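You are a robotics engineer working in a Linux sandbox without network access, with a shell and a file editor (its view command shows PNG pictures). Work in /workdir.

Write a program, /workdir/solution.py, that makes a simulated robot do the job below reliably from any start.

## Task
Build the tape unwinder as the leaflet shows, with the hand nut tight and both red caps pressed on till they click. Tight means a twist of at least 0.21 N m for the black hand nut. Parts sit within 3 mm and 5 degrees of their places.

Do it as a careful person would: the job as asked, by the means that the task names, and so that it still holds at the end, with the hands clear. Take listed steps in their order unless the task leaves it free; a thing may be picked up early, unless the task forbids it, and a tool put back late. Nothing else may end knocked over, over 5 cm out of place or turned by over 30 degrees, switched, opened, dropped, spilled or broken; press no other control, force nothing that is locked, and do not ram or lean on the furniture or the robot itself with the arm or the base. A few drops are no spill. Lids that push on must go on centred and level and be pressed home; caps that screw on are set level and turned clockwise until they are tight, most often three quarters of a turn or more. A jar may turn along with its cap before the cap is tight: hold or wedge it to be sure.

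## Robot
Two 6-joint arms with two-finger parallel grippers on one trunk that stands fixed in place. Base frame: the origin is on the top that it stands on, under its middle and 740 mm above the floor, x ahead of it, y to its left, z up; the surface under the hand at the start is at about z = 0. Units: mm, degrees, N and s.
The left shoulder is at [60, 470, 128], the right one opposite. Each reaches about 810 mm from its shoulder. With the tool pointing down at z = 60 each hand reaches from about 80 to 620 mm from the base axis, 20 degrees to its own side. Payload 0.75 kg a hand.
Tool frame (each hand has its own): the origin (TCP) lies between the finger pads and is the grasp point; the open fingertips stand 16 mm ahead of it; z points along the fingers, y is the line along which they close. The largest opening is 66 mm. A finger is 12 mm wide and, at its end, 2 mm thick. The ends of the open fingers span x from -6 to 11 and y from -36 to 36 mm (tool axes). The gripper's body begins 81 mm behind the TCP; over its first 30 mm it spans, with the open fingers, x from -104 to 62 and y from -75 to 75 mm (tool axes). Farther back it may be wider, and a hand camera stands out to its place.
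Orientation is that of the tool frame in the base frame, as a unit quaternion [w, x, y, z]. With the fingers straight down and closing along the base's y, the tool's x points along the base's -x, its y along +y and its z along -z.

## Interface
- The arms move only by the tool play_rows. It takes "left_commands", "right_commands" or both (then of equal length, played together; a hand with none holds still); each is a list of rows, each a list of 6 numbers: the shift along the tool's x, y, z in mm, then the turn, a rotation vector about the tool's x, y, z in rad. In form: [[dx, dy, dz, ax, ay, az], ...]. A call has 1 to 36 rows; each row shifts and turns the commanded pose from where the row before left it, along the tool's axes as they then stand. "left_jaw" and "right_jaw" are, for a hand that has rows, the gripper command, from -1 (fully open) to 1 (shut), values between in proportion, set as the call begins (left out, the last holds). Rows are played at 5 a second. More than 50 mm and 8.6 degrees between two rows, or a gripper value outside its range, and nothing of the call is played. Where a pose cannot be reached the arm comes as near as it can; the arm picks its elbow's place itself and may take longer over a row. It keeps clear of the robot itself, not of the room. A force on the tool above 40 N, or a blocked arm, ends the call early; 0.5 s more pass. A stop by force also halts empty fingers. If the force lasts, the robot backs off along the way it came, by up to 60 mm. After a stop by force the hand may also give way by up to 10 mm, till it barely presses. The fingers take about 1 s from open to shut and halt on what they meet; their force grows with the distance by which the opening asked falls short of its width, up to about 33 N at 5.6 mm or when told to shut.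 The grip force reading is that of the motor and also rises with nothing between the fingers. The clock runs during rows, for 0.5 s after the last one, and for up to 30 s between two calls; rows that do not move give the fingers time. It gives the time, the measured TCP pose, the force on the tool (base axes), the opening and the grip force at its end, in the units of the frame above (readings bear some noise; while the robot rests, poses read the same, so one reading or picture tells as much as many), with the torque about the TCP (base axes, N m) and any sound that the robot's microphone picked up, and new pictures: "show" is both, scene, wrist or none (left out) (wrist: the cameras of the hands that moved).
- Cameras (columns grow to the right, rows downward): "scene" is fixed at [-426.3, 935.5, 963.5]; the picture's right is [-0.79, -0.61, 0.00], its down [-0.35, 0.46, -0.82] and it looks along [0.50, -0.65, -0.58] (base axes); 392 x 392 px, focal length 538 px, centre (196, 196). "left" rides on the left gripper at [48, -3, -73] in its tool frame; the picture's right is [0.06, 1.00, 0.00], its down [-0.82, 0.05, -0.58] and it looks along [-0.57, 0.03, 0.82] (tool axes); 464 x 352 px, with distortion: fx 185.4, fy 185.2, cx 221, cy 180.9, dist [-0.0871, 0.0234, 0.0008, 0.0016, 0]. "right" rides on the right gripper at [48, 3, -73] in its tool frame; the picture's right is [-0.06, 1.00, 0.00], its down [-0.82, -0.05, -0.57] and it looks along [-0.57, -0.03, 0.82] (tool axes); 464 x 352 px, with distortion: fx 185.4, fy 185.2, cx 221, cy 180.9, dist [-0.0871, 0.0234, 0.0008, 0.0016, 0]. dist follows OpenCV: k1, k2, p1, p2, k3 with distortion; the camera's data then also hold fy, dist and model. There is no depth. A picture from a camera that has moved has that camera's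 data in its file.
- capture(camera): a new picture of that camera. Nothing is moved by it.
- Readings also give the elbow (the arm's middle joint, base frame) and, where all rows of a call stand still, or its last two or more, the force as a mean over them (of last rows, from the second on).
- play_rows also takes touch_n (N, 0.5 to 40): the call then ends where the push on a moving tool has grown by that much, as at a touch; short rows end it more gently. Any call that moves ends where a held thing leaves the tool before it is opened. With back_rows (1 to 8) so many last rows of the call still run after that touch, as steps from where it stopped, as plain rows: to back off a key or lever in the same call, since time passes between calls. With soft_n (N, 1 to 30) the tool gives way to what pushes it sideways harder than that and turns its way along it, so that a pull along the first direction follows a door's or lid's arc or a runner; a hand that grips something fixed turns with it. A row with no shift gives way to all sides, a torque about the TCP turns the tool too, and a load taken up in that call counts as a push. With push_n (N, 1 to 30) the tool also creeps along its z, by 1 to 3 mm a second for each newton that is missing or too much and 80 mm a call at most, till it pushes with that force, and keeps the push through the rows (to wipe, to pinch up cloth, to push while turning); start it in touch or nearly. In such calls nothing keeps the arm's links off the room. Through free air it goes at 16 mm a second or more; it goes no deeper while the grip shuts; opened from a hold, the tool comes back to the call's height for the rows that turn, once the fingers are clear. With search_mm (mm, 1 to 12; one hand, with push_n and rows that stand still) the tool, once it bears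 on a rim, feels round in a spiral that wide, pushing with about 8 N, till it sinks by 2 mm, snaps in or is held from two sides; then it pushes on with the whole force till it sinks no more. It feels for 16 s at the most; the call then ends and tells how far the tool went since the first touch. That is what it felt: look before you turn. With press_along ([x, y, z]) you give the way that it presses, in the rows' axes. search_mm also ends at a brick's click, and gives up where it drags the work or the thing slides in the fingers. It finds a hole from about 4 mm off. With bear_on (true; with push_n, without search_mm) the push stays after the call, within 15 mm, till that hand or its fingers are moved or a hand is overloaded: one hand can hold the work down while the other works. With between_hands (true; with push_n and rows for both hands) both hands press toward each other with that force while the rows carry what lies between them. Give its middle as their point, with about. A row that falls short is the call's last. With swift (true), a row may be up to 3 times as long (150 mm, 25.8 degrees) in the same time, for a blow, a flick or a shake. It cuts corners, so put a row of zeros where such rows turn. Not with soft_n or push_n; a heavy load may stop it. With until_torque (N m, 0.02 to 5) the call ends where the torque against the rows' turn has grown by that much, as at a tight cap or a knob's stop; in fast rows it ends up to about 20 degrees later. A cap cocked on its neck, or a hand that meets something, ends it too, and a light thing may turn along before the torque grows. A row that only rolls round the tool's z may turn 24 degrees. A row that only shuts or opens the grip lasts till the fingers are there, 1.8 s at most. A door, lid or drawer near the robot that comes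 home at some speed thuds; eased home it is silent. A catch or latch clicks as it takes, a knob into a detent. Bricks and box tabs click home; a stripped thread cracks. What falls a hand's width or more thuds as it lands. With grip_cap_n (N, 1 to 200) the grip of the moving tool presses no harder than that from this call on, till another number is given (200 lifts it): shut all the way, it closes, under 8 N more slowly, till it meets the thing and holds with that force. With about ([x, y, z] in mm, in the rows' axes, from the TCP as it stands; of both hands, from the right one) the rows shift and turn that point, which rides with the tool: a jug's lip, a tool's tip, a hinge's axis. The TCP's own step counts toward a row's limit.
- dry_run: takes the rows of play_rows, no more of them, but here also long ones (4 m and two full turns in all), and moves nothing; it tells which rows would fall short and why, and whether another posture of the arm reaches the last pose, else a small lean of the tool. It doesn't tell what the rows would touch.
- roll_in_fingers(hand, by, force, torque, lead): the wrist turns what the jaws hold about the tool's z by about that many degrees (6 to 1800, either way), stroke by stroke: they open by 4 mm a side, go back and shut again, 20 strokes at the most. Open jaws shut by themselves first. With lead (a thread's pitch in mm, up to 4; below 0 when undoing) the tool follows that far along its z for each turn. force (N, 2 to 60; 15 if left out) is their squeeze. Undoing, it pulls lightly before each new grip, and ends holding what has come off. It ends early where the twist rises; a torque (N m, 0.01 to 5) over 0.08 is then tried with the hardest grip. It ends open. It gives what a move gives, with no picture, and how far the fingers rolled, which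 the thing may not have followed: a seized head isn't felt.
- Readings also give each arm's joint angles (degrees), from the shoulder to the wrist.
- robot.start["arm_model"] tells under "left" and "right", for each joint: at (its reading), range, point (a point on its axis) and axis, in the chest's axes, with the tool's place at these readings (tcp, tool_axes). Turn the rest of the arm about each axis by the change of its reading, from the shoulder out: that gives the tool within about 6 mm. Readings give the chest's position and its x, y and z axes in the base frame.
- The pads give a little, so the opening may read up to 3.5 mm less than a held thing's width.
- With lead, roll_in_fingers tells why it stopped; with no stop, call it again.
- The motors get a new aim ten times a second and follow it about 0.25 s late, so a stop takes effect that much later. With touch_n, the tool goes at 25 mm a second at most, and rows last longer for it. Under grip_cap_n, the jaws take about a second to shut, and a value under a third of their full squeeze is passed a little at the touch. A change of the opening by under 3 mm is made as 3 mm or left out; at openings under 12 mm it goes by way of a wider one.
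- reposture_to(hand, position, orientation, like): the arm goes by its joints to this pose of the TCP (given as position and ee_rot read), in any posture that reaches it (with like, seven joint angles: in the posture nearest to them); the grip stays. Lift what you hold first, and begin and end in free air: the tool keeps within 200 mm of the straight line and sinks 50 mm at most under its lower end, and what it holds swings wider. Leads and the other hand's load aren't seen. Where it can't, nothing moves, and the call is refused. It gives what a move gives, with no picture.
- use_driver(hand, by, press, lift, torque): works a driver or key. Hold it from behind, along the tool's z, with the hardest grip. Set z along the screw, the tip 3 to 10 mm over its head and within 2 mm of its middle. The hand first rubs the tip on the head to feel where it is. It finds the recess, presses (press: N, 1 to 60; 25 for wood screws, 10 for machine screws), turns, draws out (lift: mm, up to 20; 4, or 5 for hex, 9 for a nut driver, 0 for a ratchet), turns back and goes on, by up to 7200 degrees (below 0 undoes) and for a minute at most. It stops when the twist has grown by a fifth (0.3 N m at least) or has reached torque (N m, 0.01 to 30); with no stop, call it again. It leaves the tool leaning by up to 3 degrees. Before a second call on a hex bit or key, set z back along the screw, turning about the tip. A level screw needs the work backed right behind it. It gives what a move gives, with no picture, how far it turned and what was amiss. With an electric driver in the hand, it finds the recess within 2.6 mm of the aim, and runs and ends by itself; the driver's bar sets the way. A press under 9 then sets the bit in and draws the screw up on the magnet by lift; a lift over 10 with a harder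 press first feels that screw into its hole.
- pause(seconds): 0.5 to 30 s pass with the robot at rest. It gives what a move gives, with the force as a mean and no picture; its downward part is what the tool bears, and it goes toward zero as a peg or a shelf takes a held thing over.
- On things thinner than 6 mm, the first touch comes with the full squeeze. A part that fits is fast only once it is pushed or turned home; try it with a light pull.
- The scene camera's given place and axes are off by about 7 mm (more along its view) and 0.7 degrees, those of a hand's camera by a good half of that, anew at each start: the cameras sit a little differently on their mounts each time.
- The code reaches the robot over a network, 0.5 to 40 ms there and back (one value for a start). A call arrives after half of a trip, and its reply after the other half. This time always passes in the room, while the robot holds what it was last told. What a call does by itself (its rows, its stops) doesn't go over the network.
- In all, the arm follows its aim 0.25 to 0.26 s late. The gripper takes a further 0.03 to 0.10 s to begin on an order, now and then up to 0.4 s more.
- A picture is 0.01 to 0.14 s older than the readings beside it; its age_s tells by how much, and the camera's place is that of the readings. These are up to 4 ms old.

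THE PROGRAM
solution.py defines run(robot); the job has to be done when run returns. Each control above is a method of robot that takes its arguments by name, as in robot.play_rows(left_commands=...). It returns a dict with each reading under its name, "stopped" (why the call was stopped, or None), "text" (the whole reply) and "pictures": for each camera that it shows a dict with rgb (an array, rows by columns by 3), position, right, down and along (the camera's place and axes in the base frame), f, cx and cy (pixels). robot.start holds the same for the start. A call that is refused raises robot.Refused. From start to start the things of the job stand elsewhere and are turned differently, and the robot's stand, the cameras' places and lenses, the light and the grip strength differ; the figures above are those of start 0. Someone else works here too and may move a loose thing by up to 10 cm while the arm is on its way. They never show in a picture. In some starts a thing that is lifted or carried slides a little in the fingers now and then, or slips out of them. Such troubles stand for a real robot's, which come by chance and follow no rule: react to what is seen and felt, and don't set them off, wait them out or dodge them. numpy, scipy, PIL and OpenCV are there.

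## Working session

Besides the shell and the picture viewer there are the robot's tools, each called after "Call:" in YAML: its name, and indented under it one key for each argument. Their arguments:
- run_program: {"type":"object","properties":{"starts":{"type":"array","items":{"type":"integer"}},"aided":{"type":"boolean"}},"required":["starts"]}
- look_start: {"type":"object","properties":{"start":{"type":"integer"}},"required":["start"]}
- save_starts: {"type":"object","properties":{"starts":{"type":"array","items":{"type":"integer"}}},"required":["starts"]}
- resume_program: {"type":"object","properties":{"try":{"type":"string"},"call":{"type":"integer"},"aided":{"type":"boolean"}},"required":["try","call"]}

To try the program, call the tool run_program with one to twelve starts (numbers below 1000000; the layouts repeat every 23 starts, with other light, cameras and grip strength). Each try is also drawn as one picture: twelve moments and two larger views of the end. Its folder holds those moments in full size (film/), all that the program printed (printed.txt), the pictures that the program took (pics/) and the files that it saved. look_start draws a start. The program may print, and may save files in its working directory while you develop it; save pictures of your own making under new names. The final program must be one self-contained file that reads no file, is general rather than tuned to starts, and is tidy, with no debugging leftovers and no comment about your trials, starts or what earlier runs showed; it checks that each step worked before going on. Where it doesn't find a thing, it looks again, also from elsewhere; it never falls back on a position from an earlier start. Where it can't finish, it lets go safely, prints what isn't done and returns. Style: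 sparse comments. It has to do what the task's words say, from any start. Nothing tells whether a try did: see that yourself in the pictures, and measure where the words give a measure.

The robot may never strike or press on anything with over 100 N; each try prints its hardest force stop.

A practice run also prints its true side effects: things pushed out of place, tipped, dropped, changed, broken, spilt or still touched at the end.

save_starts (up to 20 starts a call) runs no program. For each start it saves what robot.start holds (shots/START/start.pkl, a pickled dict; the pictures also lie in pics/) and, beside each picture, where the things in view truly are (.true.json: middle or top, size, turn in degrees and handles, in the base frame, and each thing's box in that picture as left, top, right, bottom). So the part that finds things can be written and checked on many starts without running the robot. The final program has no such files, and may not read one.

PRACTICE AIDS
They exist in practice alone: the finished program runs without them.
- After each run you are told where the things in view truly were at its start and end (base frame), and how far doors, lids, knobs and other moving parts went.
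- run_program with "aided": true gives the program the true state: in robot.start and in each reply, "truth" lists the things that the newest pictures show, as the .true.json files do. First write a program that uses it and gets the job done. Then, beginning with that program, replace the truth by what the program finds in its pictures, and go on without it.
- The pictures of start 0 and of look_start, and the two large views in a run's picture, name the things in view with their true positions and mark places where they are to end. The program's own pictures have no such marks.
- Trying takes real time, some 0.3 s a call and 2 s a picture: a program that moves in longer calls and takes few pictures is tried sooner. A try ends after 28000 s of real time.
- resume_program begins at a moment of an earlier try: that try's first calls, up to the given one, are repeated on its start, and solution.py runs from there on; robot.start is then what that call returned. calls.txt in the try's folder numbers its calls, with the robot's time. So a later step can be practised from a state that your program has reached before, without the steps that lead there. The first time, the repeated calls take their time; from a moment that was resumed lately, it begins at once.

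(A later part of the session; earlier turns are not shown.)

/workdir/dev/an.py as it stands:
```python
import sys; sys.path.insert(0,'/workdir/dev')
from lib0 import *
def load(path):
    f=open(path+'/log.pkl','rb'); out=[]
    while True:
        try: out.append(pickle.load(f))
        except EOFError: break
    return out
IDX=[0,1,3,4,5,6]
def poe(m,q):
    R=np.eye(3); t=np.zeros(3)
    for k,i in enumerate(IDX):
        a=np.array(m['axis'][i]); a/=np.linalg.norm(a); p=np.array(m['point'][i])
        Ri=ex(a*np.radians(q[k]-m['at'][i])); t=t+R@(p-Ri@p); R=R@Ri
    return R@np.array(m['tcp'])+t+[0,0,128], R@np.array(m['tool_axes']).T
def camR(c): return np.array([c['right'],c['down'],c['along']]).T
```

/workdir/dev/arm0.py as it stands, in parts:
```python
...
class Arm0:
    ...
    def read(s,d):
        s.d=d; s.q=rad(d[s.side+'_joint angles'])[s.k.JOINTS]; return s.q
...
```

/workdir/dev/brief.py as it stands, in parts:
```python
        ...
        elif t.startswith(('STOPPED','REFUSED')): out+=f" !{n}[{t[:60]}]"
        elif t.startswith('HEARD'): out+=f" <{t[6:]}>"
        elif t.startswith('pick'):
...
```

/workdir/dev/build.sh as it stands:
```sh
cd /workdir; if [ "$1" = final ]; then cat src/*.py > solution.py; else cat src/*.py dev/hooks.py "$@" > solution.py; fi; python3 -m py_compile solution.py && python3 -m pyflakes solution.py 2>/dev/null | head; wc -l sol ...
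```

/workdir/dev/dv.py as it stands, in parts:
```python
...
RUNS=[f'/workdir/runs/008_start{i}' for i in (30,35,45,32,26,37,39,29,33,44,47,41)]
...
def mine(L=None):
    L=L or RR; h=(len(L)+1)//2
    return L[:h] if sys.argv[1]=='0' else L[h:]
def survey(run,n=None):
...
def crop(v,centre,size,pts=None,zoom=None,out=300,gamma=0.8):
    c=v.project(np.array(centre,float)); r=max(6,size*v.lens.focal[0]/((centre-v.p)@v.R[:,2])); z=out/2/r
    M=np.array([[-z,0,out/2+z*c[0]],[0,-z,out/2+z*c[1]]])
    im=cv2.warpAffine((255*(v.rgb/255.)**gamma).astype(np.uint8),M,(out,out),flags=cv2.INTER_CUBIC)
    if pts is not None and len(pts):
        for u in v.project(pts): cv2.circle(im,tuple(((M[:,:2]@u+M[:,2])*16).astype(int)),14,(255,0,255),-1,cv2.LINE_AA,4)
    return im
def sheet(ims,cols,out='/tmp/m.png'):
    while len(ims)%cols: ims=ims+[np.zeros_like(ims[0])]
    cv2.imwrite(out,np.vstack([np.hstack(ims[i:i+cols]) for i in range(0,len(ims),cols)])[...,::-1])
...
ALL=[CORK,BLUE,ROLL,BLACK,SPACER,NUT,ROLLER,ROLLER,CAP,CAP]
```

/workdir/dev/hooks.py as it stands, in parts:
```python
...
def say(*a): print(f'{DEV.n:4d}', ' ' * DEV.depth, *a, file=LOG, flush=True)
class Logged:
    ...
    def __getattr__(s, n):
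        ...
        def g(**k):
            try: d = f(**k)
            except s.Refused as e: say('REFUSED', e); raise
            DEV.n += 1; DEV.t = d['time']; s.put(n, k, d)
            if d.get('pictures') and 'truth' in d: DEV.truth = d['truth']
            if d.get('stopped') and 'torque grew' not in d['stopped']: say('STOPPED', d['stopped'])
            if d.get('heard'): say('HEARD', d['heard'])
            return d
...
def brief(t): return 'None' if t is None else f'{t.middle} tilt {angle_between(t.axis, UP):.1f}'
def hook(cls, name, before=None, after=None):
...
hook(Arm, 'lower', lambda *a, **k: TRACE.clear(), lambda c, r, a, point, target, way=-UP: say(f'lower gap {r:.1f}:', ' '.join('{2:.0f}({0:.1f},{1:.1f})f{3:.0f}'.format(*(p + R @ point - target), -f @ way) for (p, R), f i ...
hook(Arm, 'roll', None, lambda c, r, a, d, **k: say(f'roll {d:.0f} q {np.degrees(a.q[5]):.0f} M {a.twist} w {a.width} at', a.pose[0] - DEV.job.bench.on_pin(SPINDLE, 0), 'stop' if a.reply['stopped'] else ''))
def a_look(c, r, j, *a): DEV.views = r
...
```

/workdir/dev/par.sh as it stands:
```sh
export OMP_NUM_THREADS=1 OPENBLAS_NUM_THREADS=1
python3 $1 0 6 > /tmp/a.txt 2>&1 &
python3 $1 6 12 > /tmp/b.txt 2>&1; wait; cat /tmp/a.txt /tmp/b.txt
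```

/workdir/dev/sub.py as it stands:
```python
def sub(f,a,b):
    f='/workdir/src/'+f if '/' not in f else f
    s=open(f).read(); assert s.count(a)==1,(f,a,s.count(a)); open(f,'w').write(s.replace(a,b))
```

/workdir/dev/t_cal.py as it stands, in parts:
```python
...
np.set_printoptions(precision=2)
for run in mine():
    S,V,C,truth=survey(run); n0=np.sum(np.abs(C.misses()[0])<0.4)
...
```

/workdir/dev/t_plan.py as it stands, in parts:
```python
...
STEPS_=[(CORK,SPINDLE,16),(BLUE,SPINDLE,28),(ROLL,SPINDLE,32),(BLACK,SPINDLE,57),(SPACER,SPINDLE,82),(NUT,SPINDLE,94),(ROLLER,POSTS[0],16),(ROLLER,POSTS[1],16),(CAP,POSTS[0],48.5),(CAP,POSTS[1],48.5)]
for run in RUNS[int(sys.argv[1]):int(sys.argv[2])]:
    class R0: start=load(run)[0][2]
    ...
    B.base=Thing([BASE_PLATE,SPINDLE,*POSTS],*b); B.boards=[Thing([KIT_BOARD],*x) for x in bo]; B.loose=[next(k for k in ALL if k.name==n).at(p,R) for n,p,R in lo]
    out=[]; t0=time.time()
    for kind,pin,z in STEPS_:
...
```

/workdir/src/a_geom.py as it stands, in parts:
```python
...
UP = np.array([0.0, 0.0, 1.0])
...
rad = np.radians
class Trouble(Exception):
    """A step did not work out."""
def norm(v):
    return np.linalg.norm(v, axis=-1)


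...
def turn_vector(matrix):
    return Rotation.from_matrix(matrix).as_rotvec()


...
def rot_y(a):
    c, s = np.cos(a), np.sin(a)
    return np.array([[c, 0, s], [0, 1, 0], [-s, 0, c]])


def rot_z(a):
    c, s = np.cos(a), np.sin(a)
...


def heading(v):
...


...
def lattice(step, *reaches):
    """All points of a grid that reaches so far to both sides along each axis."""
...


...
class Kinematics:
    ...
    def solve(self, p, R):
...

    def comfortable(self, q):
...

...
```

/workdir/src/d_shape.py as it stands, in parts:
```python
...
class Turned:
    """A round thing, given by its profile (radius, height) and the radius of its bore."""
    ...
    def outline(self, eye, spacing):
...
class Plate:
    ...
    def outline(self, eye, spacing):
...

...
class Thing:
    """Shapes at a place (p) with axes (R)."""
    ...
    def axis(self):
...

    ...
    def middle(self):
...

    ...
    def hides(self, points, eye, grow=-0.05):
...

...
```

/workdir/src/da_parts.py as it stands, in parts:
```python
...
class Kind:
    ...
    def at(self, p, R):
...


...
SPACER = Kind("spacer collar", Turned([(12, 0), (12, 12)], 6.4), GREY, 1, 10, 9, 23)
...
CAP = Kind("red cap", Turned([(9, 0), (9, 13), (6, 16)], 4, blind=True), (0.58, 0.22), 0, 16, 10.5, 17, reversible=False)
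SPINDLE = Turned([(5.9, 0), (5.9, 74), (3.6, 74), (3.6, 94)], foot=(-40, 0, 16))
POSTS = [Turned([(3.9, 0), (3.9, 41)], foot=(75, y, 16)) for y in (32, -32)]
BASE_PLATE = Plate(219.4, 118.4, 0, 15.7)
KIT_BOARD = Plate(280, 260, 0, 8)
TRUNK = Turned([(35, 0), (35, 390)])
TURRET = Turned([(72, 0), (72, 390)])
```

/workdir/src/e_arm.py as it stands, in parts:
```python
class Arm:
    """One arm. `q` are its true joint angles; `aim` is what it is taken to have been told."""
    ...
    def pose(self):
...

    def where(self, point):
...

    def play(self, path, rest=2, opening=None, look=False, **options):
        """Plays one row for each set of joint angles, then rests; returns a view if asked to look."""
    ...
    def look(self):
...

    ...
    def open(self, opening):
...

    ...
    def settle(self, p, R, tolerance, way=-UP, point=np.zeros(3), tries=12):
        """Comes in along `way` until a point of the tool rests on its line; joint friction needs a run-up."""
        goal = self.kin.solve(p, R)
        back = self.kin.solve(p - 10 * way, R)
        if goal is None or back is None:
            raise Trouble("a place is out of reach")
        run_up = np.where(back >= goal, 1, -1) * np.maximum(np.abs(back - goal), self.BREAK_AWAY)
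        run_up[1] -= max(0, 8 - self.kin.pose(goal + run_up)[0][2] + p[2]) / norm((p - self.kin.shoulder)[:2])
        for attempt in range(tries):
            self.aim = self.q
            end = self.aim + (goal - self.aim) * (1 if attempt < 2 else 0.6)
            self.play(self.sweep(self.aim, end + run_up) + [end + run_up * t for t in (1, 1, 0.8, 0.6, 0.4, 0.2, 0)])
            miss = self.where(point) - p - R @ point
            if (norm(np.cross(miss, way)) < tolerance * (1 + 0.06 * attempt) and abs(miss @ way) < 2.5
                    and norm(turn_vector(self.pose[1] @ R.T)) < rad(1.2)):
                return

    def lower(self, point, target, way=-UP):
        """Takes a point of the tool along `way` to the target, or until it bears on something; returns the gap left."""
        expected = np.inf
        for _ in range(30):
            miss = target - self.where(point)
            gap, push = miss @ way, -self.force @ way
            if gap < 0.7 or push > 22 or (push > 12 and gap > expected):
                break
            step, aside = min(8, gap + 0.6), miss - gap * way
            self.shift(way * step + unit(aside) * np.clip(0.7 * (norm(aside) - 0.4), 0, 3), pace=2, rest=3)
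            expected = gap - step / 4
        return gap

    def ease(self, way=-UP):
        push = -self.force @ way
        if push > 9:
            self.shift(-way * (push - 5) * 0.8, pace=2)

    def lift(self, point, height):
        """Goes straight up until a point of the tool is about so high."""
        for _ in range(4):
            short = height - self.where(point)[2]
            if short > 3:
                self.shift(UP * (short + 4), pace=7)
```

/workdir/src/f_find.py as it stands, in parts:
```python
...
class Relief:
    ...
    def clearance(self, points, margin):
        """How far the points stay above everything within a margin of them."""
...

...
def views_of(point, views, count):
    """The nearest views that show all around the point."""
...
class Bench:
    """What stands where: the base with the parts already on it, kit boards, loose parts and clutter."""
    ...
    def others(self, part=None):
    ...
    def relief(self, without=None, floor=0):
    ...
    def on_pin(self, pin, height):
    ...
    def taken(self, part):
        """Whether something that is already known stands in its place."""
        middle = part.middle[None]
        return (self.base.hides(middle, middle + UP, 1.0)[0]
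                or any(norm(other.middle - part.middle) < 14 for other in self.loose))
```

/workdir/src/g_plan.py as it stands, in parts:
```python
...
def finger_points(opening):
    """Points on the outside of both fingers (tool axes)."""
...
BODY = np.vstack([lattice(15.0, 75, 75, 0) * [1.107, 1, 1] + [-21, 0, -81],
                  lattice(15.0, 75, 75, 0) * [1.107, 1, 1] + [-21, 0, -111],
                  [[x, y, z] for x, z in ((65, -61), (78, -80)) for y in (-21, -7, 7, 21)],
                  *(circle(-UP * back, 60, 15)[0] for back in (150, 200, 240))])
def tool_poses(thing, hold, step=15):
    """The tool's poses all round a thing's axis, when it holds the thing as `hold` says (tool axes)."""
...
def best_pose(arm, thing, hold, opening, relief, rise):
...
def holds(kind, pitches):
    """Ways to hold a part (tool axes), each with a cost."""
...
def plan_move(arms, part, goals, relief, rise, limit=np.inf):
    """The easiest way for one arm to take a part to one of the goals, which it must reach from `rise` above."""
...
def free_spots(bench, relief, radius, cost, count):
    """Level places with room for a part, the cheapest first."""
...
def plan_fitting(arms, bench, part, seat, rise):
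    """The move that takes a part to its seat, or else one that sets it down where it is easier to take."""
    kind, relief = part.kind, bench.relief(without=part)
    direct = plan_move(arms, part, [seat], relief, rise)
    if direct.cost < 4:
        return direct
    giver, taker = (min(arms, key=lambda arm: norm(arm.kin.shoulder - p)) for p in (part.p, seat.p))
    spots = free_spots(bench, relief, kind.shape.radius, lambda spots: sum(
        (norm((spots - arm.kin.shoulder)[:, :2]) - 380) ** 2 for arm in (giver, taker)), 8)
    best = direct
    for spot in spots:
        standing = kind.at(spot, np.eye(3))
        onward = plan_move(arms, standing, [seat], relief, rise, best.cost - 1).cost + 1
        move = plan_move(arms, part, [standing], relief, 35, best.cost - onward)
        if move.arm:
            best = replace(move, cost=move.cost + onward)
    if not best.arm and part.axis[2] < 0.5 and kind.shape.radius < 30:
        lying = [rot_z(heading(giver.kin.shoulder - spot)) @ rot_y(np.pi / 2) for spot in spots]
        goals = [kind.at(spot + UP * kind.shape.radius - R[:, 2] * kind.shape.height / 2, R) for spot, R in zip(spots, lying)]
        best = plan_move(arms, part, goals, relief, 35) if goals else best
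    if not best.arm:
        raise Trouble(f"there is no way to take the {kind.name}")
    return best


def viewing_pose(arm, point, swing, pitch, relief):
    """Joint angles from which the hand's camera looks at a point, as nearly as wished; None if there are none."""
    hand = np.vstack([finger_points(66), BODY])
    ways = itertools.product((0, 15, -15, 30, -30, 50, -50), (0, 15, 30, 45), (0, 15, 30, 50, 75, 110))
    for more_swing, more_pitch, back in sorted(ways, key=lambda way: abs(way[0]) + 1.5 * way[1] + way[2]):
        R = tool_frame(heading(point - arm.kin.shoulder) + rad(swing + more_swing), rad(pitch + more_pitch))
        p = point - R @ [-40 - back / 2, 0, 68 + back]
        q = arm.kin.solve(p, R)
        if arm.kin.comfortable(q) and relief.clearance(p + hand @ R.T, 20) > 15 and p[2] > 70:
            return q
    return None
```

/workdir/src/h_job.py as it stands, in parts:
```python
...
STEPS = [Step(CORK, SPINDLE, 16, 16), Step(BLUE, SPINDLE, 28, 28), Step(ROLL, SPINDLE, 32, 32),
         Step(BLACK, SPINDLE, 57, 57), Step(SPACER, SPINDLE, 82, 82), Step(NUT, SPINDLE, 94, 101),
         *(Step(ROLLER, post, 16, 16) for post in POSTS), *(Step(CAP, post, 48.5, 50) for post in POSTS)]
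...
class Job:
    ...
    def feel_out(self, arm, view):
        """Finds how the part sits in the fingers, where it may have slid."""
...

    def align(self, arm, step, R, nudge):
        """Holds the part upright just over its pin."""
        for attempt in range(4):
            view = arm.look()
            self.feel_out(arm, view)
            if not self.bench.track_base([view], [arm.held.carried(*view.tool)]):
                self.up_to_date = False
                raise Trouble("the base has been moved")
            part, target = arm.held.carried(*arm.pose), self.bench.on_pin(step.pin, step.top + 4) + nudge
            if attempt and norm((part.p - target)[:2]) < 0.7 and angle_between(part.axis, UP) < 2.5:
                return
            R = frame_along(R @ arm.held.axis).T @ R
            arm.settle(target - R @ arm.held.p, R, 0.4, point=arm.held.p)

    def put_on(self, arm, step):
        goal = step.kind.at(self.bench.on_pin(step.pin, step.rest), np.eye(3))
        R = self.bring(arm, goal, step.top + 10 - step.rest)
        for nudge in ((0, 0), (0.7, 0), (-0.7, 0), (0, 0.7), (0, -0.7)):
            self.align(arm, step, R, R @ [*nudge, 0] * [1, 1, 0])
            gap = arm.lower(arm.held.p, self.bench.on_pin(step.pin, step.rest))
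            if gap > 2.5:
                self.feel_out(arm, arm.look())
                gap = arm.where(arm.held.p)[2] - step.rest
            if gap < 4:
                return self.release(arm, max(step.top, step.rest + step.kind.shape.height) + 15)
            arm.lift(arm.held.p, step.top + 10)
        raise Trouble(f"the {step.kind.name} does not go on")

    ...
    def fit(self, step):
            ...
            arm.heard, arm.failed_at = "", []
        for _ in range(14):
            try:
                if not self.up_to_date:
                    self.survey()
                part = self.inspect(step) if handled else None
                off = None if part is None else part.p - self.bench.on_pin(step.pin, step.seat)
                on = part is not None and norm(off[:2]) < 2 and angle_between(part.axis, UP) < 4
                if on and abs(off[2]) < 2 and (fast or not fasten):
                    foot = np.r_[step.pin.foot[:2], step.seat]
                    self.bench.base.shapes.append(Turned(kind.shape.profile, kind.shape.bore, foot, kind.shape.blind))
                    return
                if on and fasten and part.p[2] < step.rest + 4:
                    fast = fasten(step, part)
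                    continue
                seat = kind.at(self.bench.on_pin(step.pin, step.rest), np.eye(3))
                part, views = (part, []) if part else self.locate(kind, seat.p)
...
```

```bash
cd /workdir; python3 - <<'E'
exec(open('dev/sub.py').read())
sub('da_parts.py','''TRUNK = Turned([(35, 0), (35, 390)])
TURRET = Turned([(72, 0), (72, 390)])''','''TRUNK = Turned([(62, 0), (62, 110), (35, 110), (35, 390)])
TURRET = Turned([(120, 0), (120, 85), (80, 85), (80, 390)])''')
sub('e_arm.py','''                    and norm(turn_vector(self.pose[1] @ R.T)) < rad(1.2)):
                return
''','''                    and norm(turn_vector(self.pose[1] @ R.T)) < rad(1.2)):
                return
            if self.reply["stopped"] or (attempt >= 2 and norm(np.cross(miss, way)) > 3 and norm(self.force) > 12):
                self.failed_at.append((p, R))
                raise Trouble(f"something is in the {self.side} hand's way")
''')
sub('e_arm.py','''            if gap < 0.7 or push > 22 or (push > 12 and gap > expected):
                break
''','''            lead = (self.kin.pose(self.aim)[0] - self.pose[0]) @ way
            if gap < 0.7 or push > 22 or (push > 12 and gap > expected) or lead > 24:
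                break
''')
sub('e_arm.py','''    def ease(self''','''    def seek(self):
        """Feels round for the pin with the held part, and pushes it down as far as it goes."""
        self.play([], rest=3, push_n=8, search_mm=3, press_along=(-UP @ self.pose[1]).tolist())

    def ease(self''')
sub('h_job.py','def align(self, arm, step, R, nudge):','def align(self, arm, step, R):')
sub('h_job.py','step.top + 4) + nudge','step.top + 4)')
s=open('src/h_job.py').read(); a=s.index('        for nudge in'); b=s.index('            if gap < 4:')
s=s[:a]+'''        for _ in range(4):
            self.align(arm, step, R)
            gap = arm.lower(arm.held.p, self.bench.on_pin(step.pin, step.rest))
            for _ in range(2):
                if gap > 2.5:
                    arm.seek()
                    self.feel_out(arm, arm.look())
                    gap = arm.where(arm.held.p)[2] - step.rest
'''+s[b:]
open('src/h_job.py','w').write(s)
sub('h_job.py','if on and abs(off[2]) < 2 and','if on and -4 < off[2] < 2.4 and')
s=open('src/g_plan.py').read(); a=s.index('    best = direct\n'); b=s.index('    if not best.arm:\n')
s=s[:a]+'''    goals, best = [kind.at(spot, np.eye(3)) for spot in spots], direct
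    if part.axis[2] < 0.5 and kind.shape.radius < 30:
        for spot in spots[:3]:
            R = rot_z(heading(taker.kin.shoulder - spot)) @ rot_y(np.pi / 2)
            goals.append(kind.at(spot + UP * kind.shape.radius - R[:, 2] * kind.shape.height / 2, R))
    for goal in goals:
        onward = plan_move(arms, goal, [seat], relief, rise, best.cost - 1).cost + 1
        move = plan_move(arms, part, [goal], relief, 35, best.cost - onward)
        if move.arm:
            best = replace(move, cost=move.cost + onward)
'''+s[b:]
open('src/g_plan.py','w').write(s)
sub('dev/hooks.py',"hook(Arm, 'roll'","hook(Arm, 'seek', None, lambda c, r, a: say('SEEK', a.reply.get(f'the {a.side} tool went since the first touch'), a.force))\nhook(Arm, 'roll'")
sub('dev/hooks.py',"d['stopped']: say('STOPPED'","d['stopped']: say('STOPPED'")
sub('dev/t_plan.py',"for run in RUNS[int(sys.argv[1]):int(sys.argv[2])]:","for run in mine():")
sub('dev/t_find.py',"for run in RUNS[int(sys.argv[1]):int(sys.argv[2])]:","for run in mine():")
sub('dev/t_plan.py',"    out=[]; t0","    B.columns=[Thing([TRUNK],np.zeros(3),np.eye(3))]+[Thing([TURRET],a.kin.shoulder*[1,1,0],np.eye(3)) for a in arms]\n    out=[]; t0")
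sub('dev/brief.py',"        elif t.startswith('HEARD')","        elif t.startswith('SEEK'): out+=' '+t.split(']')[0]+']'\n        elif t.startswith('HEARD')")
E
bash dev/par.sh dev/t_find.py; bash dev/par.sh dev/t_plan.py
```

```text
08_start30 base [1.39 1.26] 0.4 0.64 boards [1.68 0.63 2.24 0.62] t 8 35
    cork 0.74 f0.00 | blue 0.68 f0.00 | film 0.77[8/8] f0.00 | black 0.74 f0.00 | spacer 0.68 f0.00 | nut 0.79 f0.00 | roller 0.70 0.42[88/90] f0.35 | cap 0.48 0.68 f0.00
08_start35 base [-0.53  2.3 ] 0.7 0.6 boards [4.94 0.57 2.17 0.53] t 7 39
    cork 0.66 f0.00 | blue 0.69[8/8] f0.00 | film 0.71[7/7] f0.00 | black 0.73[12/11] f0.00 | spacer 0.70 f0.00 | nut 0.77 f0.00 | roller 0.62 0.46[88/90] f0.36 | cap 0.62 0.33[76/90] f0.00
08_start45 base [-2.6  -1.66] -0.5 0.64 boards [5.45 0.54 3.   0.5 ] t 7 34
    cork 0.74 f0.00 | blue 0.70 f0.00 | film 0.75[6/6] f0.00 | black 0.64 f0.00 | spacer 0.75 f0.00 | nut 0.52[50/49] f0.31 | roller 0.69 0.72 f0.00 | cap 0.66 0.53 f0.00
08_start32 base [ 2.2  -3.41] -0.0 0.66 boards [4.98 0.65 3.66 0.57] t 7 28
    cork 0.65 f0.00 | blue 0.68 f0.00 | film 0.78 f0.00 | black 0.76 f0.00 | spacer 0.73 f0.00 | nut 0.81 f0.00 | roller 0.48[89/90] 0.68 f0.36 | cap 0.57 0.69 f0.00
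08_start26 base [ 1.54 -0.32] 0.5 0.63 boards [1.76 0.64 2.54 0.49] t 6 15
    cork 0.70 f0.00 | blue 0.75 f0.00 | film 0.77 f0.00 | black 0.70 f0.00 | spacer 0.63[23/26] f0.00 | nut 0.73 f0.00 | roller 0.72 0.68 f0.00 | cap 0.60 0.57 f0.00
08_start37 base [1.46 0.36] 0.1 0.62 boards [2.91 0.46 1.12 0.51] t 7 23
    cork 0.71[11/12] f0.00 | blue 0.66 f0.00 | film 0.73 f0.00 | black 0.60 f0.00 | spacer 0.73 f0.00 | nut 0.67 f0.00 | roller 0.67 0.67 f0.00 | cap 0.56 0.54 f0.00
08_start39 base [2.98 2.55] 0.8 0.62 boards [4.19 0.55 3.89 0.61] t 7 44
    cork 0.70 f0.00 | blue 0.65 f0.00 | film 0.68[6/7] f0.00 | black 0.50[9/13] f0.30 | spacer 0.53 f0.39 | nut 0.76 f0.00 | roller 0.64 0.68 f0.00 | cap 0.52 0.58 f0.00
08_start29 base [-1.4  -0.89] -0.1 0.59 boards [1.04 0.44 1.78 0.56] t 7 17
    cork 0.72 f0.00 | blue 0.63 f0.00 | film 0.72 f0.00 | black 0.60 f0.00 | spacer 0.60 f0.00 | nut 0.73 f0.00 | roller 0.62 0.65 f0.00 | cap 0.58 0.36[65/90] f0.00
08_start33 base [8.42 0.15] 0.4 0.6 boards [6.9  0.47 9.19 0.42] t 8 47
    cork 0.66 f0.00 | blue 0.57 f0.18 | film 0.74 f0.00 | black 0.60 f0.20 | spacer 0.68 f0.00 | nut 0.73 f0.00 | roller 0.67 0.63 f0.00 | cap 0.43 0.51 f0.44
08_start44 base [0.03 2.8 ] 0.5 0.66 boards [5.07 0.49 7.21 0.57] t 6 29
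    cork 0.79 f0.00 | blue 0.64 f0.00 | film 0.73 f0.00 | black 0.66 f0.00 | spacer 0.73 f0.00 | nut 0.71 f0.00 | roller 0.69 0.41[87/90] f0.32 | cap 0.65 0.51 f0.00
08_start47 base [ 0.01 -2.57] -0.3 0.63 boards [4.12 0.47 1.59 0.53] t 7 16
    cork 0.74 f0.00 | blue 0.61 f0.00 | film 0.70 f0.00 | black 0.73 f0.17 | spacer 0.68 f0.00 | nut 0.77 f0.00 | roller 0.67 0.66 f0.00 | cap 0.55 0.63 f0.00
08_start41 base [-1.35 -3.69] -0.6 0.64 boards [6.83 0.71 3.98 0.59] t 7 28
    cork 0.69 f0.00 | blue 0.76 f0.00 | film 0.81 f0.00 | black 0.75 f0.00 | spacer 0.74 f0.00 | nut 0.80 f0.00 | roller 0.71 0.50[89/90] f0.33 | cap 0.55 0.65 f0.00
16_start49 base [ 1.19 -0.45] 0.5 0.6 boards [2.68 0.62 0.85 0.47] t 7 24
    cork 0.65 f0.00 | blue 0.70 f0.00 | film 0.73 f0.00 | black 0.69 f0.00 | spacer 0.56(e242!)[79/26] f0.54 | nut 0.70 f0.00 | roller 0.73 0.71 f0.00 | cap 0.61 0.58 f0.00
16_start53 base [2.07 1.11] 0.5 0.6 boards [2.54 0.67 3.36 0.62] t 7 32
    cork 0.74 f0.00 | blue 0.61 f0.00 | film 0.72[8/8] f0.00 | black 0.76 f0.00 | spacer 0.62 f0.00 | nut 0.77 f0.00 | roller 0.68 0.42[89/90] f0.35 | cap 0.55 0.66 f0.00
16_start58 base [-0.89  2.76] 0.6 0.63 boards [4.81 0.6  2.34 0.57] t 7 42
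    cork 0.73 f0.00 | blue 0.69[8/8] f0.00 | film 0.73[7/7] f0.00 | black 0.74[11/11] f0.00 | spacer 0.73 f0.00 | nut 0.77 f0.00 | roller 0.65 0.44[89/90] f0.37 | cap 0.39[99/90] 0.64 f0.24
16_start68 base [-2.77 -1.23] -0.5 0.67 boards [1.99 0.52 5.26 0.57] t 7 38
    cork 0.72 f0.00 | blue 0.73 f0.00 | film 0.75[6/6] f0.00 | black 0.67 f0.00 | spacer 0.73 f0.00 | nut 0.52[49/49] f0.34 | roller 0.70 0.69 f0.00 | cap 0.66 0.54 f0.20
start30 6s cork l0.0 | blue l0.0 | film NOVIEW l0.6 | black r2.0/p15/t15 | spacer l0.6 | nut r1.7/p15/t15 | roller r0.1 | roller r5.5/p40/t48 | cap r0.0 | cap NOVIEW r0.0
start35 8s cork NOVIEW l0.0 | blue NOVIEW l0.5 | film l0.6 | black r2.9/p30/t18 | spacer l0.0 | nut l1.6/p15/t15 | roller r0.0 | roller r6.0/p40/t48 | cap r0.0 | cap NOVIEW r5.0/p45/t31
start45 5s cork l0.0 | blue l0.0 | film l0.6 | black r1.6/p15/t15 | spacer r1.6/p15/t15 | nut r2.8/p15/t35 | roller r0.0 | roller r0.0 | cap NOVIEW r0.0 | cap r0.1
start32 5s cork NOVIEW l0.0 | blue l0.0 | film l0.0 | black r1.6/p15/t15 | spacer l0.0 | nut l1.8/p15/t15 | roller r0.0 | roller r5.9/p40/t49 | cap r0.0 | cap r0.0
start26 4s cork NOVIEW l0.0 | blue l0.0 | film l0.0 | black r0.6 | spacer l2.0/p15/t8 | nut r0.5 | roller r1.8/p15/t15 | roller r0.0 | cap NOVIEW r0.0 | cap r0.0
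start37 4s cork l1.0/t11 | blue l0.0 | film l0.1 | black r2.9/p15/t15 | spacer l0.0 | nut r2.3/p15/t15 | roller l0.1 | roller l0.4 | cap NOVIEW r0.0 | cap r0.2
start39 4s cork l1.5/p15/t15 | blue l1.6/p15/t15 | film l1.0 | black r0.6/t9 | spacer NOVIEW l2.5/p15/t15 | nut r0.0 | roller r0.0 | roller r0.0 | cap r0.1 | cap NOVIEW r0.0
start29 6s cork l0.0 | blue l0.0 | film l0.0 | black r1.6/p15/t15 | spacer NOVIEW l0.4 | nut r1.8/p15/t15 | roller r0.1 | roller r0.0 | cap r0.0 | cap NOVIEW r7.2/p30/t36
start33 5s cork NOVIEW l1.6/p15/t15 | blue NOVIEW l0.0 | film l0.0 | black r1.6/p15/t15 | spacer l0.0 | nut r1.5/p15/t15 | roller r0.0 | roller r0.0 | cap r2.2/p15/t15 | cap NOVIEW r0.0
start44 6s cork r1.6/p15/t15 | blue NOVIEW l2.0/p15/t15 | film l0.9 | black r0.0 | spacer l1.6/p15/t15 | nut r0.0 | roller r0.0 | roller NOVIEW r5.3/p40/t47 | cap r0.2 | cap NOVIEW r0.0
start47 5s cork NOVIEW l1.5/p15/t15 | blue NOVIEW l0.0 | film l0.1 | black r3.2/p30/t30 | spacer l0.0 | nut l1.5/p15/t15 | roller l0.1 | roller r0.0 | cap r0.0 | cap r0.0
start41 5s cork NOVIEW l0.4 | blue l0.0 | film l0.1 | black r1.6/p15/t15 | spacer l0.0 | nut r1.6/p15/t15 | roller r0.2 | roller r6.3/p52/t37 | cap r0.0 | cap NOVIEW r0.0
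start49 5s cork NOVIEW l0.0 | blue l0.0 | film l0.1 | black r0.6 | spacer l5.1/p30/t49 | nut r0.5 | roller r0.7 | roller r0.0 | cap NOVIEW r0.0 | cap r0.0
start53 6s cork l0.0 | blue l0.0 | film NOVIEW l0.5 | black r2.1/p15/t15 | spacer l0.9 | nut r1.7/p15/t15 | roller r0.1 | roller r5.5/p40/t49 | cap r0.0 | cap NOVIEW r0.0
start58 8s cork NOVIEW l0.0 | blue NOVIEW l0.6 | film l1.0 | black r2.9/p30/t19 | spacer l0.1 | nut l1.5/p15/t15 | roller r0.0 | roller r6.1/p40/t49 | cap r0.0 | cap NOVIEW FAIL
start68 5s cork l0.0 | blue l0.0 | film l0.6 | black r1.8/p15/t15 | spacer r1.6/p15/t15 | nut r2.8/p15/t34 | roller r0.0 | roller r0.0 | cap NOVIEW r0.0 | cap r0.1
```

```bash
cd /workdir; cat >> dev/dv.py <<'E'
def bench_of(run):
    class R0: start=pickle.load(open(run+'/log.pkl','rb'))[2]
    arms=[Arm(R0,s) for s in ('left','right')]
    B=Bench.__new__(Bench); B.top,B.clutter,B.cloud,b,bo,lo=pickle.load(open(run+'/bench.pkl','rb'))
    B.base=Thing([BASE_PLATE,SPINDLE,*POSTS],*b); B.boards=[Thing([KIT_BOARD],*x) for x in bo]; B.loose=[next(k for k in ALL if k.name==n).at(p,R) for n,p,R in lo]
    B.columns=[Thing([TRUNK],np.zeros(3),np.eye(3))]+[Thing([TURRET],a.kin.shoulder*[1,1,0],np.eye(3)) for a in arms]
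    return arms,B
E
cat > /tmp/a.py <<'E'
exec(open('/workdir/dev/dv.py').read())
arms,B=bench_of('/workdir/runs/016_start58')
part=[p for p in B.loose if p.kind is CAP and p.axis[2]<.5][0]; print(part.middle,part.axis); relief=B.relief(without=part); arm=arms[1]
for c,h in holds(CAP,[90,-90]):
    o=[]
    for p,R in tool_poses(part,h):
        if R[2,2]<-.9:
            q=[arm.kin.solve(p+UP*z,R) for z in (0,35)]
            o.append((np.degrees(q[0]).round().astype(int).tolist(),all(arm.kin.comfortable(x) for x in q),relief.clearance(p+finger_points(34)@R.T,2).round(1),relief.clearance(p+BODY@R.T,8).round(1)))
    print(c,o[1] if len(o)>1 else o)
spots=free_spots(B,relief,9,lambda s:(norm((s-arm.kin.shoulder)[:,:2])-380)**2,8); print(spots)
S,V,C,truth=survey('/workdir/runs/016_start49'); Bench(C); a,B=bench_of('/workdir/runs/016_start49')
sp=[p for p in B.loose if p.kind is SPACER][0]; print(sp.middle,[(p.kind.name,p.middle.round()) for p in B.loose])
t=SPACER.at([345,149,5],np.eye(3))
sheet([crop(v,sp.middle,30,sp.outline(v)[0],out=250) for v in views_of(sp.middle,V,6)]+[crop(v,t.middle,30,None,out=250) for v in views_of(t.middle,V,6)],6)
E
python3 /tmp/a.py
```

```text
[ 184.81 -308.82    9.63] [-0.99  0.08 -0.15]
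1.5 ([67, -4, 142, -15, 55, -97], True, np.float64(-1.9), np.float64(15.5))
2.0 ([67, -5, 142, -15, 56, -97], True, np.float64(0.5), np.float64(17.9))
2.5 ([67, -5, 142, -15, 56, -97], True, np.float64(2.9), np.float64(20.3))
1.5 ([60, -15, 151, -12, 41, 74], True, np.float64(2.4), np.float64(6.3))
2.0 ([61, -16, 151, -12, 42, 74], True, np.float64(4.9), np.float64(8.7))
2.5 ([61, -16, 151, -12, 43, 74], True, np.float64(7.4), np.float64(11.2))
[array([ 288., -166.,    8.]), array([ 440., -470.,    0.]), array([ 364., -242.,    8.]), array([ 62., -90.,   0.]), array([ 162., -104.,    0.]), array([ 436., -524.,    0.]), array([ 436., -416.,    0.]), array([112., -94.,   0.])]
[368.55 389.6   20.25] [('film roll', array([400., 416.,  23.])), ('blue flange', array([235., 218.,  18.])), ('black flange', array([ 348., -358.,   22.])), ('guide roller', array([454., -70.,  17.])), ('guide roller', array([ 331., -172.,   25.])), ('hand nut', array([ 239., -249.,   18.])), ('cork ring', array([238., 429.,  14.])), ('red cap', array([ 254., -379.,   17.])), ('red cap', array([ 451., -352.,   19.])), ('spacer collar', array([369., 390.,  20.]))]
```

View /tmp/m.png

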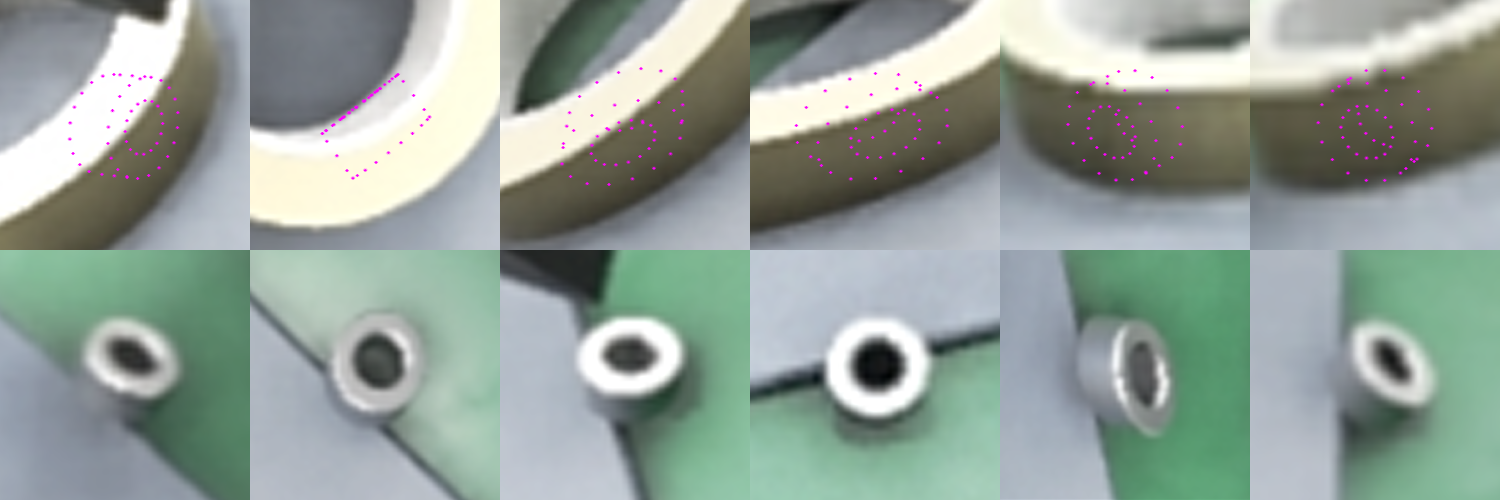

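```bash
cd /workdir; cat > /tmp/a.py <<'E'
exec(open('/workdir/dev/dv.py').read())
arms,B=bench_of('/workdir/runs/016_start58')
part=[p for p in B.loose if p.kind is CAP and p.axis[2]<.5][0]; B.loose=[part]
for s in STEPS[:9]: B.base.shapes.append(Turned(s.kind.shape.profile,s.kind.shape.bore,np.r_[s.pin.foot[:2],s.seat]))
relief=B.relief(without=part); arm=arms[1]; kind=CAP
seat=CAP.at(B.on_pin(POSTS[1],50),np.eye(3)); print(seat.p)
spots=free_spots(B,relief,9,lambda s:(norm((s-arm.kin.shoulder)[:,:2])-380)**2,8)
for spot in spots[:3]:
    R = rot_z(heading(arm.kin.shoulder - spot)) @ rot_y(np.pi / 2)
    goal=kind.at(spot + UP * kind.shape.radius - R[:, 2] * kind.shape.height / 2, R)
    print(spot,plan_move(arms,part,[goal],relief,35).cost,plan_move(arms,goal,[seat],relief,17).cost)
for c,h in holds(CAP,[45,-40,52,30,-30]):
    print(c,h.axis,best_pose(arm,goal,h,34,relief,35)[0],[best_pose(a,seat,h,34,relief,17)[0] for a in arms])
E
python3 /tmp/a.py
```

```text
[236.49  22.42  50.  ]
[ 440. -470.    0.] 2.147892046796915 inf
[ 288. -166.    8.] 2.147892046796915 8.558880980467938
[ 364. -242.    8.] 2.147892046796915 inf
1.5 [-0.71  0.   -0.71] inf [np.float64(2.252950847648529), np.float64(2.1940465091411583)]
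2.0 [-0.71  0.   -0.71] inf [np.float64(2.2524329920263764), np.float64(2.1887507658538623)]
2.5 [-0.71  0.   -0.71] inf [np.float64(2.2519351607344715), np.float64(2.1834075533485717)]
1.3333333333333333 [ 0.64  0.   -0.77] inf [np.float64(1.8018553249529512), np.float64(1.893705701488092)]
1.8333333333333333 [ 0.64  0.   -0.77] inf [np.float64(1.802263724713259), np.float64(1.8938360145127198)]
2.333333333333333 [ 0.64  0.   -0.77] inf [np.float64(1.8027069819261798), np.float64(1.8939915591604382)]
1.5 [-0.79  0.   -0.62] inf [np.float64(2.5295401505009973), np.float64(2.5503908538988775)]
2.0 [-0.79  0.   -0.62] inf [np.float64(2.5291097897582078), np.float64(2.549584121028058)]
2.5 [-0.79  0.   -0.62] inf [np.float64(2.5287086455482233), np.float64(2.5487907253817297)]
1.0 [-0.5   0.   -0.87] inf [np.float64(1.396190937980204), np.float64(1.0844424365328833)]
1.5 [-0.5   0.   -0.87] inf [np.float64(1.3947275097821399), np.float64(1.0842033248590066)]
2.0 [-0.5   0.   -0.87] inf [np.float64(1.1294226909955742), np.float64(1.0839642122434388)]
1.0 [ 0.5   0.   -0.87] inf [np.float64(1.329232217948374), np.float64(1.4751008410785797)]
1.5 [ 0.5   0.   -0.87] inf [np.float64(1.3297362728149467), np.float64(1.4957005003209065)]
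2.0 [ 0.5   0.   -0.87] inf [np.float64(1.3302749180788325), np.float64(1.475517198217244)]
```

```bash
cd /workdir; python3 - <<'E'
exec(open('dev/sub.py').read())
sub('g_plan.py','''        for spot in spots[:3]:
            R = rot_z(heading(taker.kin.shoulder - spot)) @ rot_y(np.pi / 2)
''','''        for spot, yaw in itertools.product(spots[:3], rad([60, -60, 120, -120])):
            R = rot_z(heading(taker.kin.shoulder - spot) + yaw) @ rot_y(np.pi / 2)
''')
sub('g_plan.py','''(0, 15, 30, 45), (0, 15, 30, 50, 75, 110))
    for more_swing, more_pitch, back in sorted(ways, key=lambda way: abs(way[0]) + 1.5 * way[1] + way[2]):''','''(0, 15, -15, 30, -30, 45), (0, 15, 30, 50, 75, 110))
    for more_swing, more_pitch, back in sorted(ways, key=lambda way: abs(way[0]) + 1.5 * abs(way[1]) + way[2]):''')
sub('f_find.py','''        middle = part.middle[None]
        return (self.base.hides(middle, middle + UP, 1.0)[0]
                or any(''','''        inside = part.middle + lattice(1.0, 1, 1, 1) * 0.3 * min(part.kind.shape.radius, part.kind.shape.height)
        return (any(other.hides(inside, inside + 0.1 * UP, -1.0).any() for other in self.others())
                or any(''')
E
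sed -n '/def taken/,$p' src/f_find.py; bash dev/par.sh dev/t_plan.py | grep -e NOVIEW -e FAIL -e '>'
```

```text
    def taken(self, part):
        """Whether something that is already known stands in its place."""
        inside = part.middle + lattice(1.0, 1, 1, 1) * 0.3 * min(part.kind.shape.radius, part.kind.shape.height)
        return (any(other.hides(inside, inside + 0.1 * UP, -1.0).any() for other in self.others())
                or any(norm(other.middle - part.middle) < 14 for other in self.loose))
start39 4s cork l1.5/p15/t15 | blue l1.6/p15/t15 | film l1.0 | black r0.6/t9 | spacer NOVIEW l2.5/p15/t15 | nut r0.0 | roller r0.0 | roller r0.0 | cap r0.1 | cap r0.0
start29 5s cork l0.0 | blue l0.0 | film l0.0 | black r1.6/p15/t15 | spacer l0.4 | nut r1.8/p15/t15 | roller r0.1 | roller r0.0 | cap r0.0 | cap NOVIEW r7.2/p30/t36
start47 5s cork NOVIEW l1.5/p15/t15 | blue l0.0 | film l0.1 | black r3.2/p30/t30 | spacer l0.0 | nut l1.5/p15/t15 | roller l0.1 | roller r0.0 | cap r0.0 | cap r0.0
start41 8s cork NOVIEW l0.4 | blue l0.0 | film l0.1 | black r1.6/p15/t15 | spacer l0.0 | nut r1.6/p15/t15 | roller r0.2 | roller r6.3/p52/t37 | cap r0.0 | cap r0.0
start58 9s cork l0.0 | blue l0.6 | film l1.0 | black r2.9/p30/t19 | spacer l0.1 | nut l1.5/p15/t15 | roller r0.0 | roller r6.1/p40/t49 | cap r0.0 | cap FAIL
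```

```bash
cd /workdir; cat >> /tmp/a.py <<'E'
print()
for spot,yaw in itertools.product(spots[:3],rad([0,60,-60,120,-120,180])):
    R = rot_z(heading(arm.kin.shoulder - spot)+yaw) @ rot_y(np.pi / 2)
    goal=kind.at(spot + UP * kind.shape.radius - R[:, 2] * kind.shape.height / 2, R)
    print(spot,np.degrees(yaw).round(),round(plan_move(arms,part,[goal],relief,35).cost,1),round(plan_move(arms,goal,[seat],relief,17).cost,1))
m=plan_fitting(arms,B,part,seat,17); print(m.cost,m.goal.p)
E
python3 /tmp/a.py 2>&1 | tail -22; cat dev/t_plan.py | tail -16
```

```text
[ 440. -470.    0.] -60.0 2.4 6.0
[ 440. -470.    0.] 120.0 2.6 5.7
[ 440. -470.    0.] -120.0 2.6 5.7
[ 440. -470.    0.] 180.0 3.7 5.3
[ 288. -166.    8.] 0.0 2.1 8.6
[ 288. -166.    8.] 60.0 2.4 6.0
[ 288. -166.    8.] -60.0 2.4 5.9
[ 288. -166.    8.] 120.0 2.6 5.7
[ 288. -166.    8.] -120.0 2.6 6.2
[ 288. -166.    8.] 180.0 3.7 5.7
[ 364. -242.    8.] 0.0 2.1 inf
[ 364. -242.    8.] 60.0 2.4 6.0
[ 364. -242.    8.] -60.0 2.4 6.0
[ 364. -242.    8.] 120.0 2.6 5.7
[ 364. -242.    8.] -120.0 2.6 5.7
[ 364. -242.    8.] 180.0 3.7 5.3
Traceback (most recent call last):
  File "/tmp/a.py", line 19, in <module>
    m=plan_fitting(arms,B,part,seat,17); print(m.cost,m.goal.p)
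  File "/workdir/src/g_plan.py", line 122, in plan_fitting
    raise Trouble(f"there is no way to take the {kind.name}")
Trouble: there is no way to take the red cap
    B.base=Thing([BASE_PLATE,SPINDLE,*POSTS],*b); B.boards=[Thing([KIT_BOARD],*x) for x in bo]; B.loose=[next(k for k in ALL if k.name==n).at(p,R) for n,p,R in lo]
    B.columns=[Thing([TRUNK],np.zeros(3),np.eye(3))]+[Thing([TURRET],a.kin.shoulder*[1,1,0],np.eye(3)) for a in arms]
    out=[]; t0=time.time()
    for kind,pin,z in STEPS_:
        part=next(p for p in B.loose if p.kind is kind); seat=kind.at(B.base.p+B.base.R@np.r_[pin.foot[:2],z],np.eye(3)); o=kind.name.split()[kind.name[:3] in ('red','han','gui')]
        arm=min(arms,key=lambda a:norm(a.kin.shoulder-part.p)); rl=B.relief()
        if any(viewing_pose(arm,part.middle,s,p,rl) is None for s,p in ((-65,0),(65,0),(0,15))): o+=' NOVIEW'
        for k in range(3):
            try: m=plan_fitting(arms,B,part,seat,pin.height+16+10-z)
            except Trouble as e: o+=' FAIL'; break
            o+=f" {m.arm.side[0]}{m.cost:.1f}"+(f"/p{angle_between(m.hold.axis,-UP):.0f}" if m.hold.axis[2]>-.99 else '')+(f"/t{angle_between(m.pose[1][:,2],-UP):.0f}" if m.pose[1][2,2]>-.99 else '')
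            B.loose.remove(part)
            if m.goal is seat: break
            part=m.goal; B.loose.append(part); o+=f'>{tuple(map(int,part.p))}'
        B.base.shapes.append(Turned(kind.shape.profile,kind.shape.bore,np.r_[pin.foot[:2],z],kind.shape.blind)); out.append(o)
    print(run[-7:],f'{time.time()-t0:.0f}s',' | '.join(out))
```

```bash
cd /workdir; python3 - <<'E'
exec(open('dev/sub.py').read())
s=open('src/g_plan.py').read(); a=s.index('    spots = free_spots(bench, relief, kind.shape.radius, lambda'); b=s.index('    for goal in goals:\n        onward')
s=s[:a]+'''    goals, best = [], direct
    for hands, count in (((giver,), 3), ((giver, taker), 6)):
        spots = free_spots(bench, relief, kind.shape.radius, lambda spots: sum(
            (norm((spots - arm.kin.shoulder)[:, :2]) - 380) ** 2 for arm in hands), count)
        goals += [kind.at(spot, np.eye(3)) for spot in spots]
        if part.axis[2] < 0.5 and kind.shape.radius < 30:
            for spot, yaw in itertools.product(spots[:2], rad([60, -60, 120, -120])):
                R = rot_z(heading(giver.kin.shoulder - spot) + yaw) @ rot_y(np.pi / 2)
                goals.append(kind.at(spot + UP * kind.shape.radius - R[:, 2] * kind.shape.height / 2, R))
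'''+s[b:]
open('src/g_plan.py','w').write(s)
sub('g_plan.py','''        move = plan_move(arms, part, [goal], relief, 35, best.cost - onward)
        if move.arm:
            best = replace(move, cost=move.cost + onward)''','''        if onward < best.cost:
            move = plan_move(arms, part, [goal], relief, 35, best.cost - onward)
            best = replace(move, cost=move.cost + onward) if move.arm else best''')
sub('g_plan.py','''    ways = itertools.product((0, 15, -15, 30, -30, 50, -50), (0, 15, -15, 30, -30, 45), (0, 15, 30, 50, 75, 110))''',
'''    ways = itertools.product((0, 15, -15, 30, -30, 50, -50, 80, -80), (0, 15, -15, 30, -30, 45), (0, 15, 30, 50, 75, 110))''')
E
bash dev/par.sh dev/t_plan.py | grep -e NOVIEW -e FAIL -e '>'; bash dev/build.sh
```

```text
start58 10s cork l0.0 | blue l0.6 | film l1.0 | black r2.9/p30/t19 | spacer l0.1 | nut l1.5/p15/t15 | roller r0.0 | roller r6.1/p40/t49 | cap r0.0 | cap r9.2/p90/t9>(436, -476, 9) r5.7/p52/t38
1649 solution.py
```

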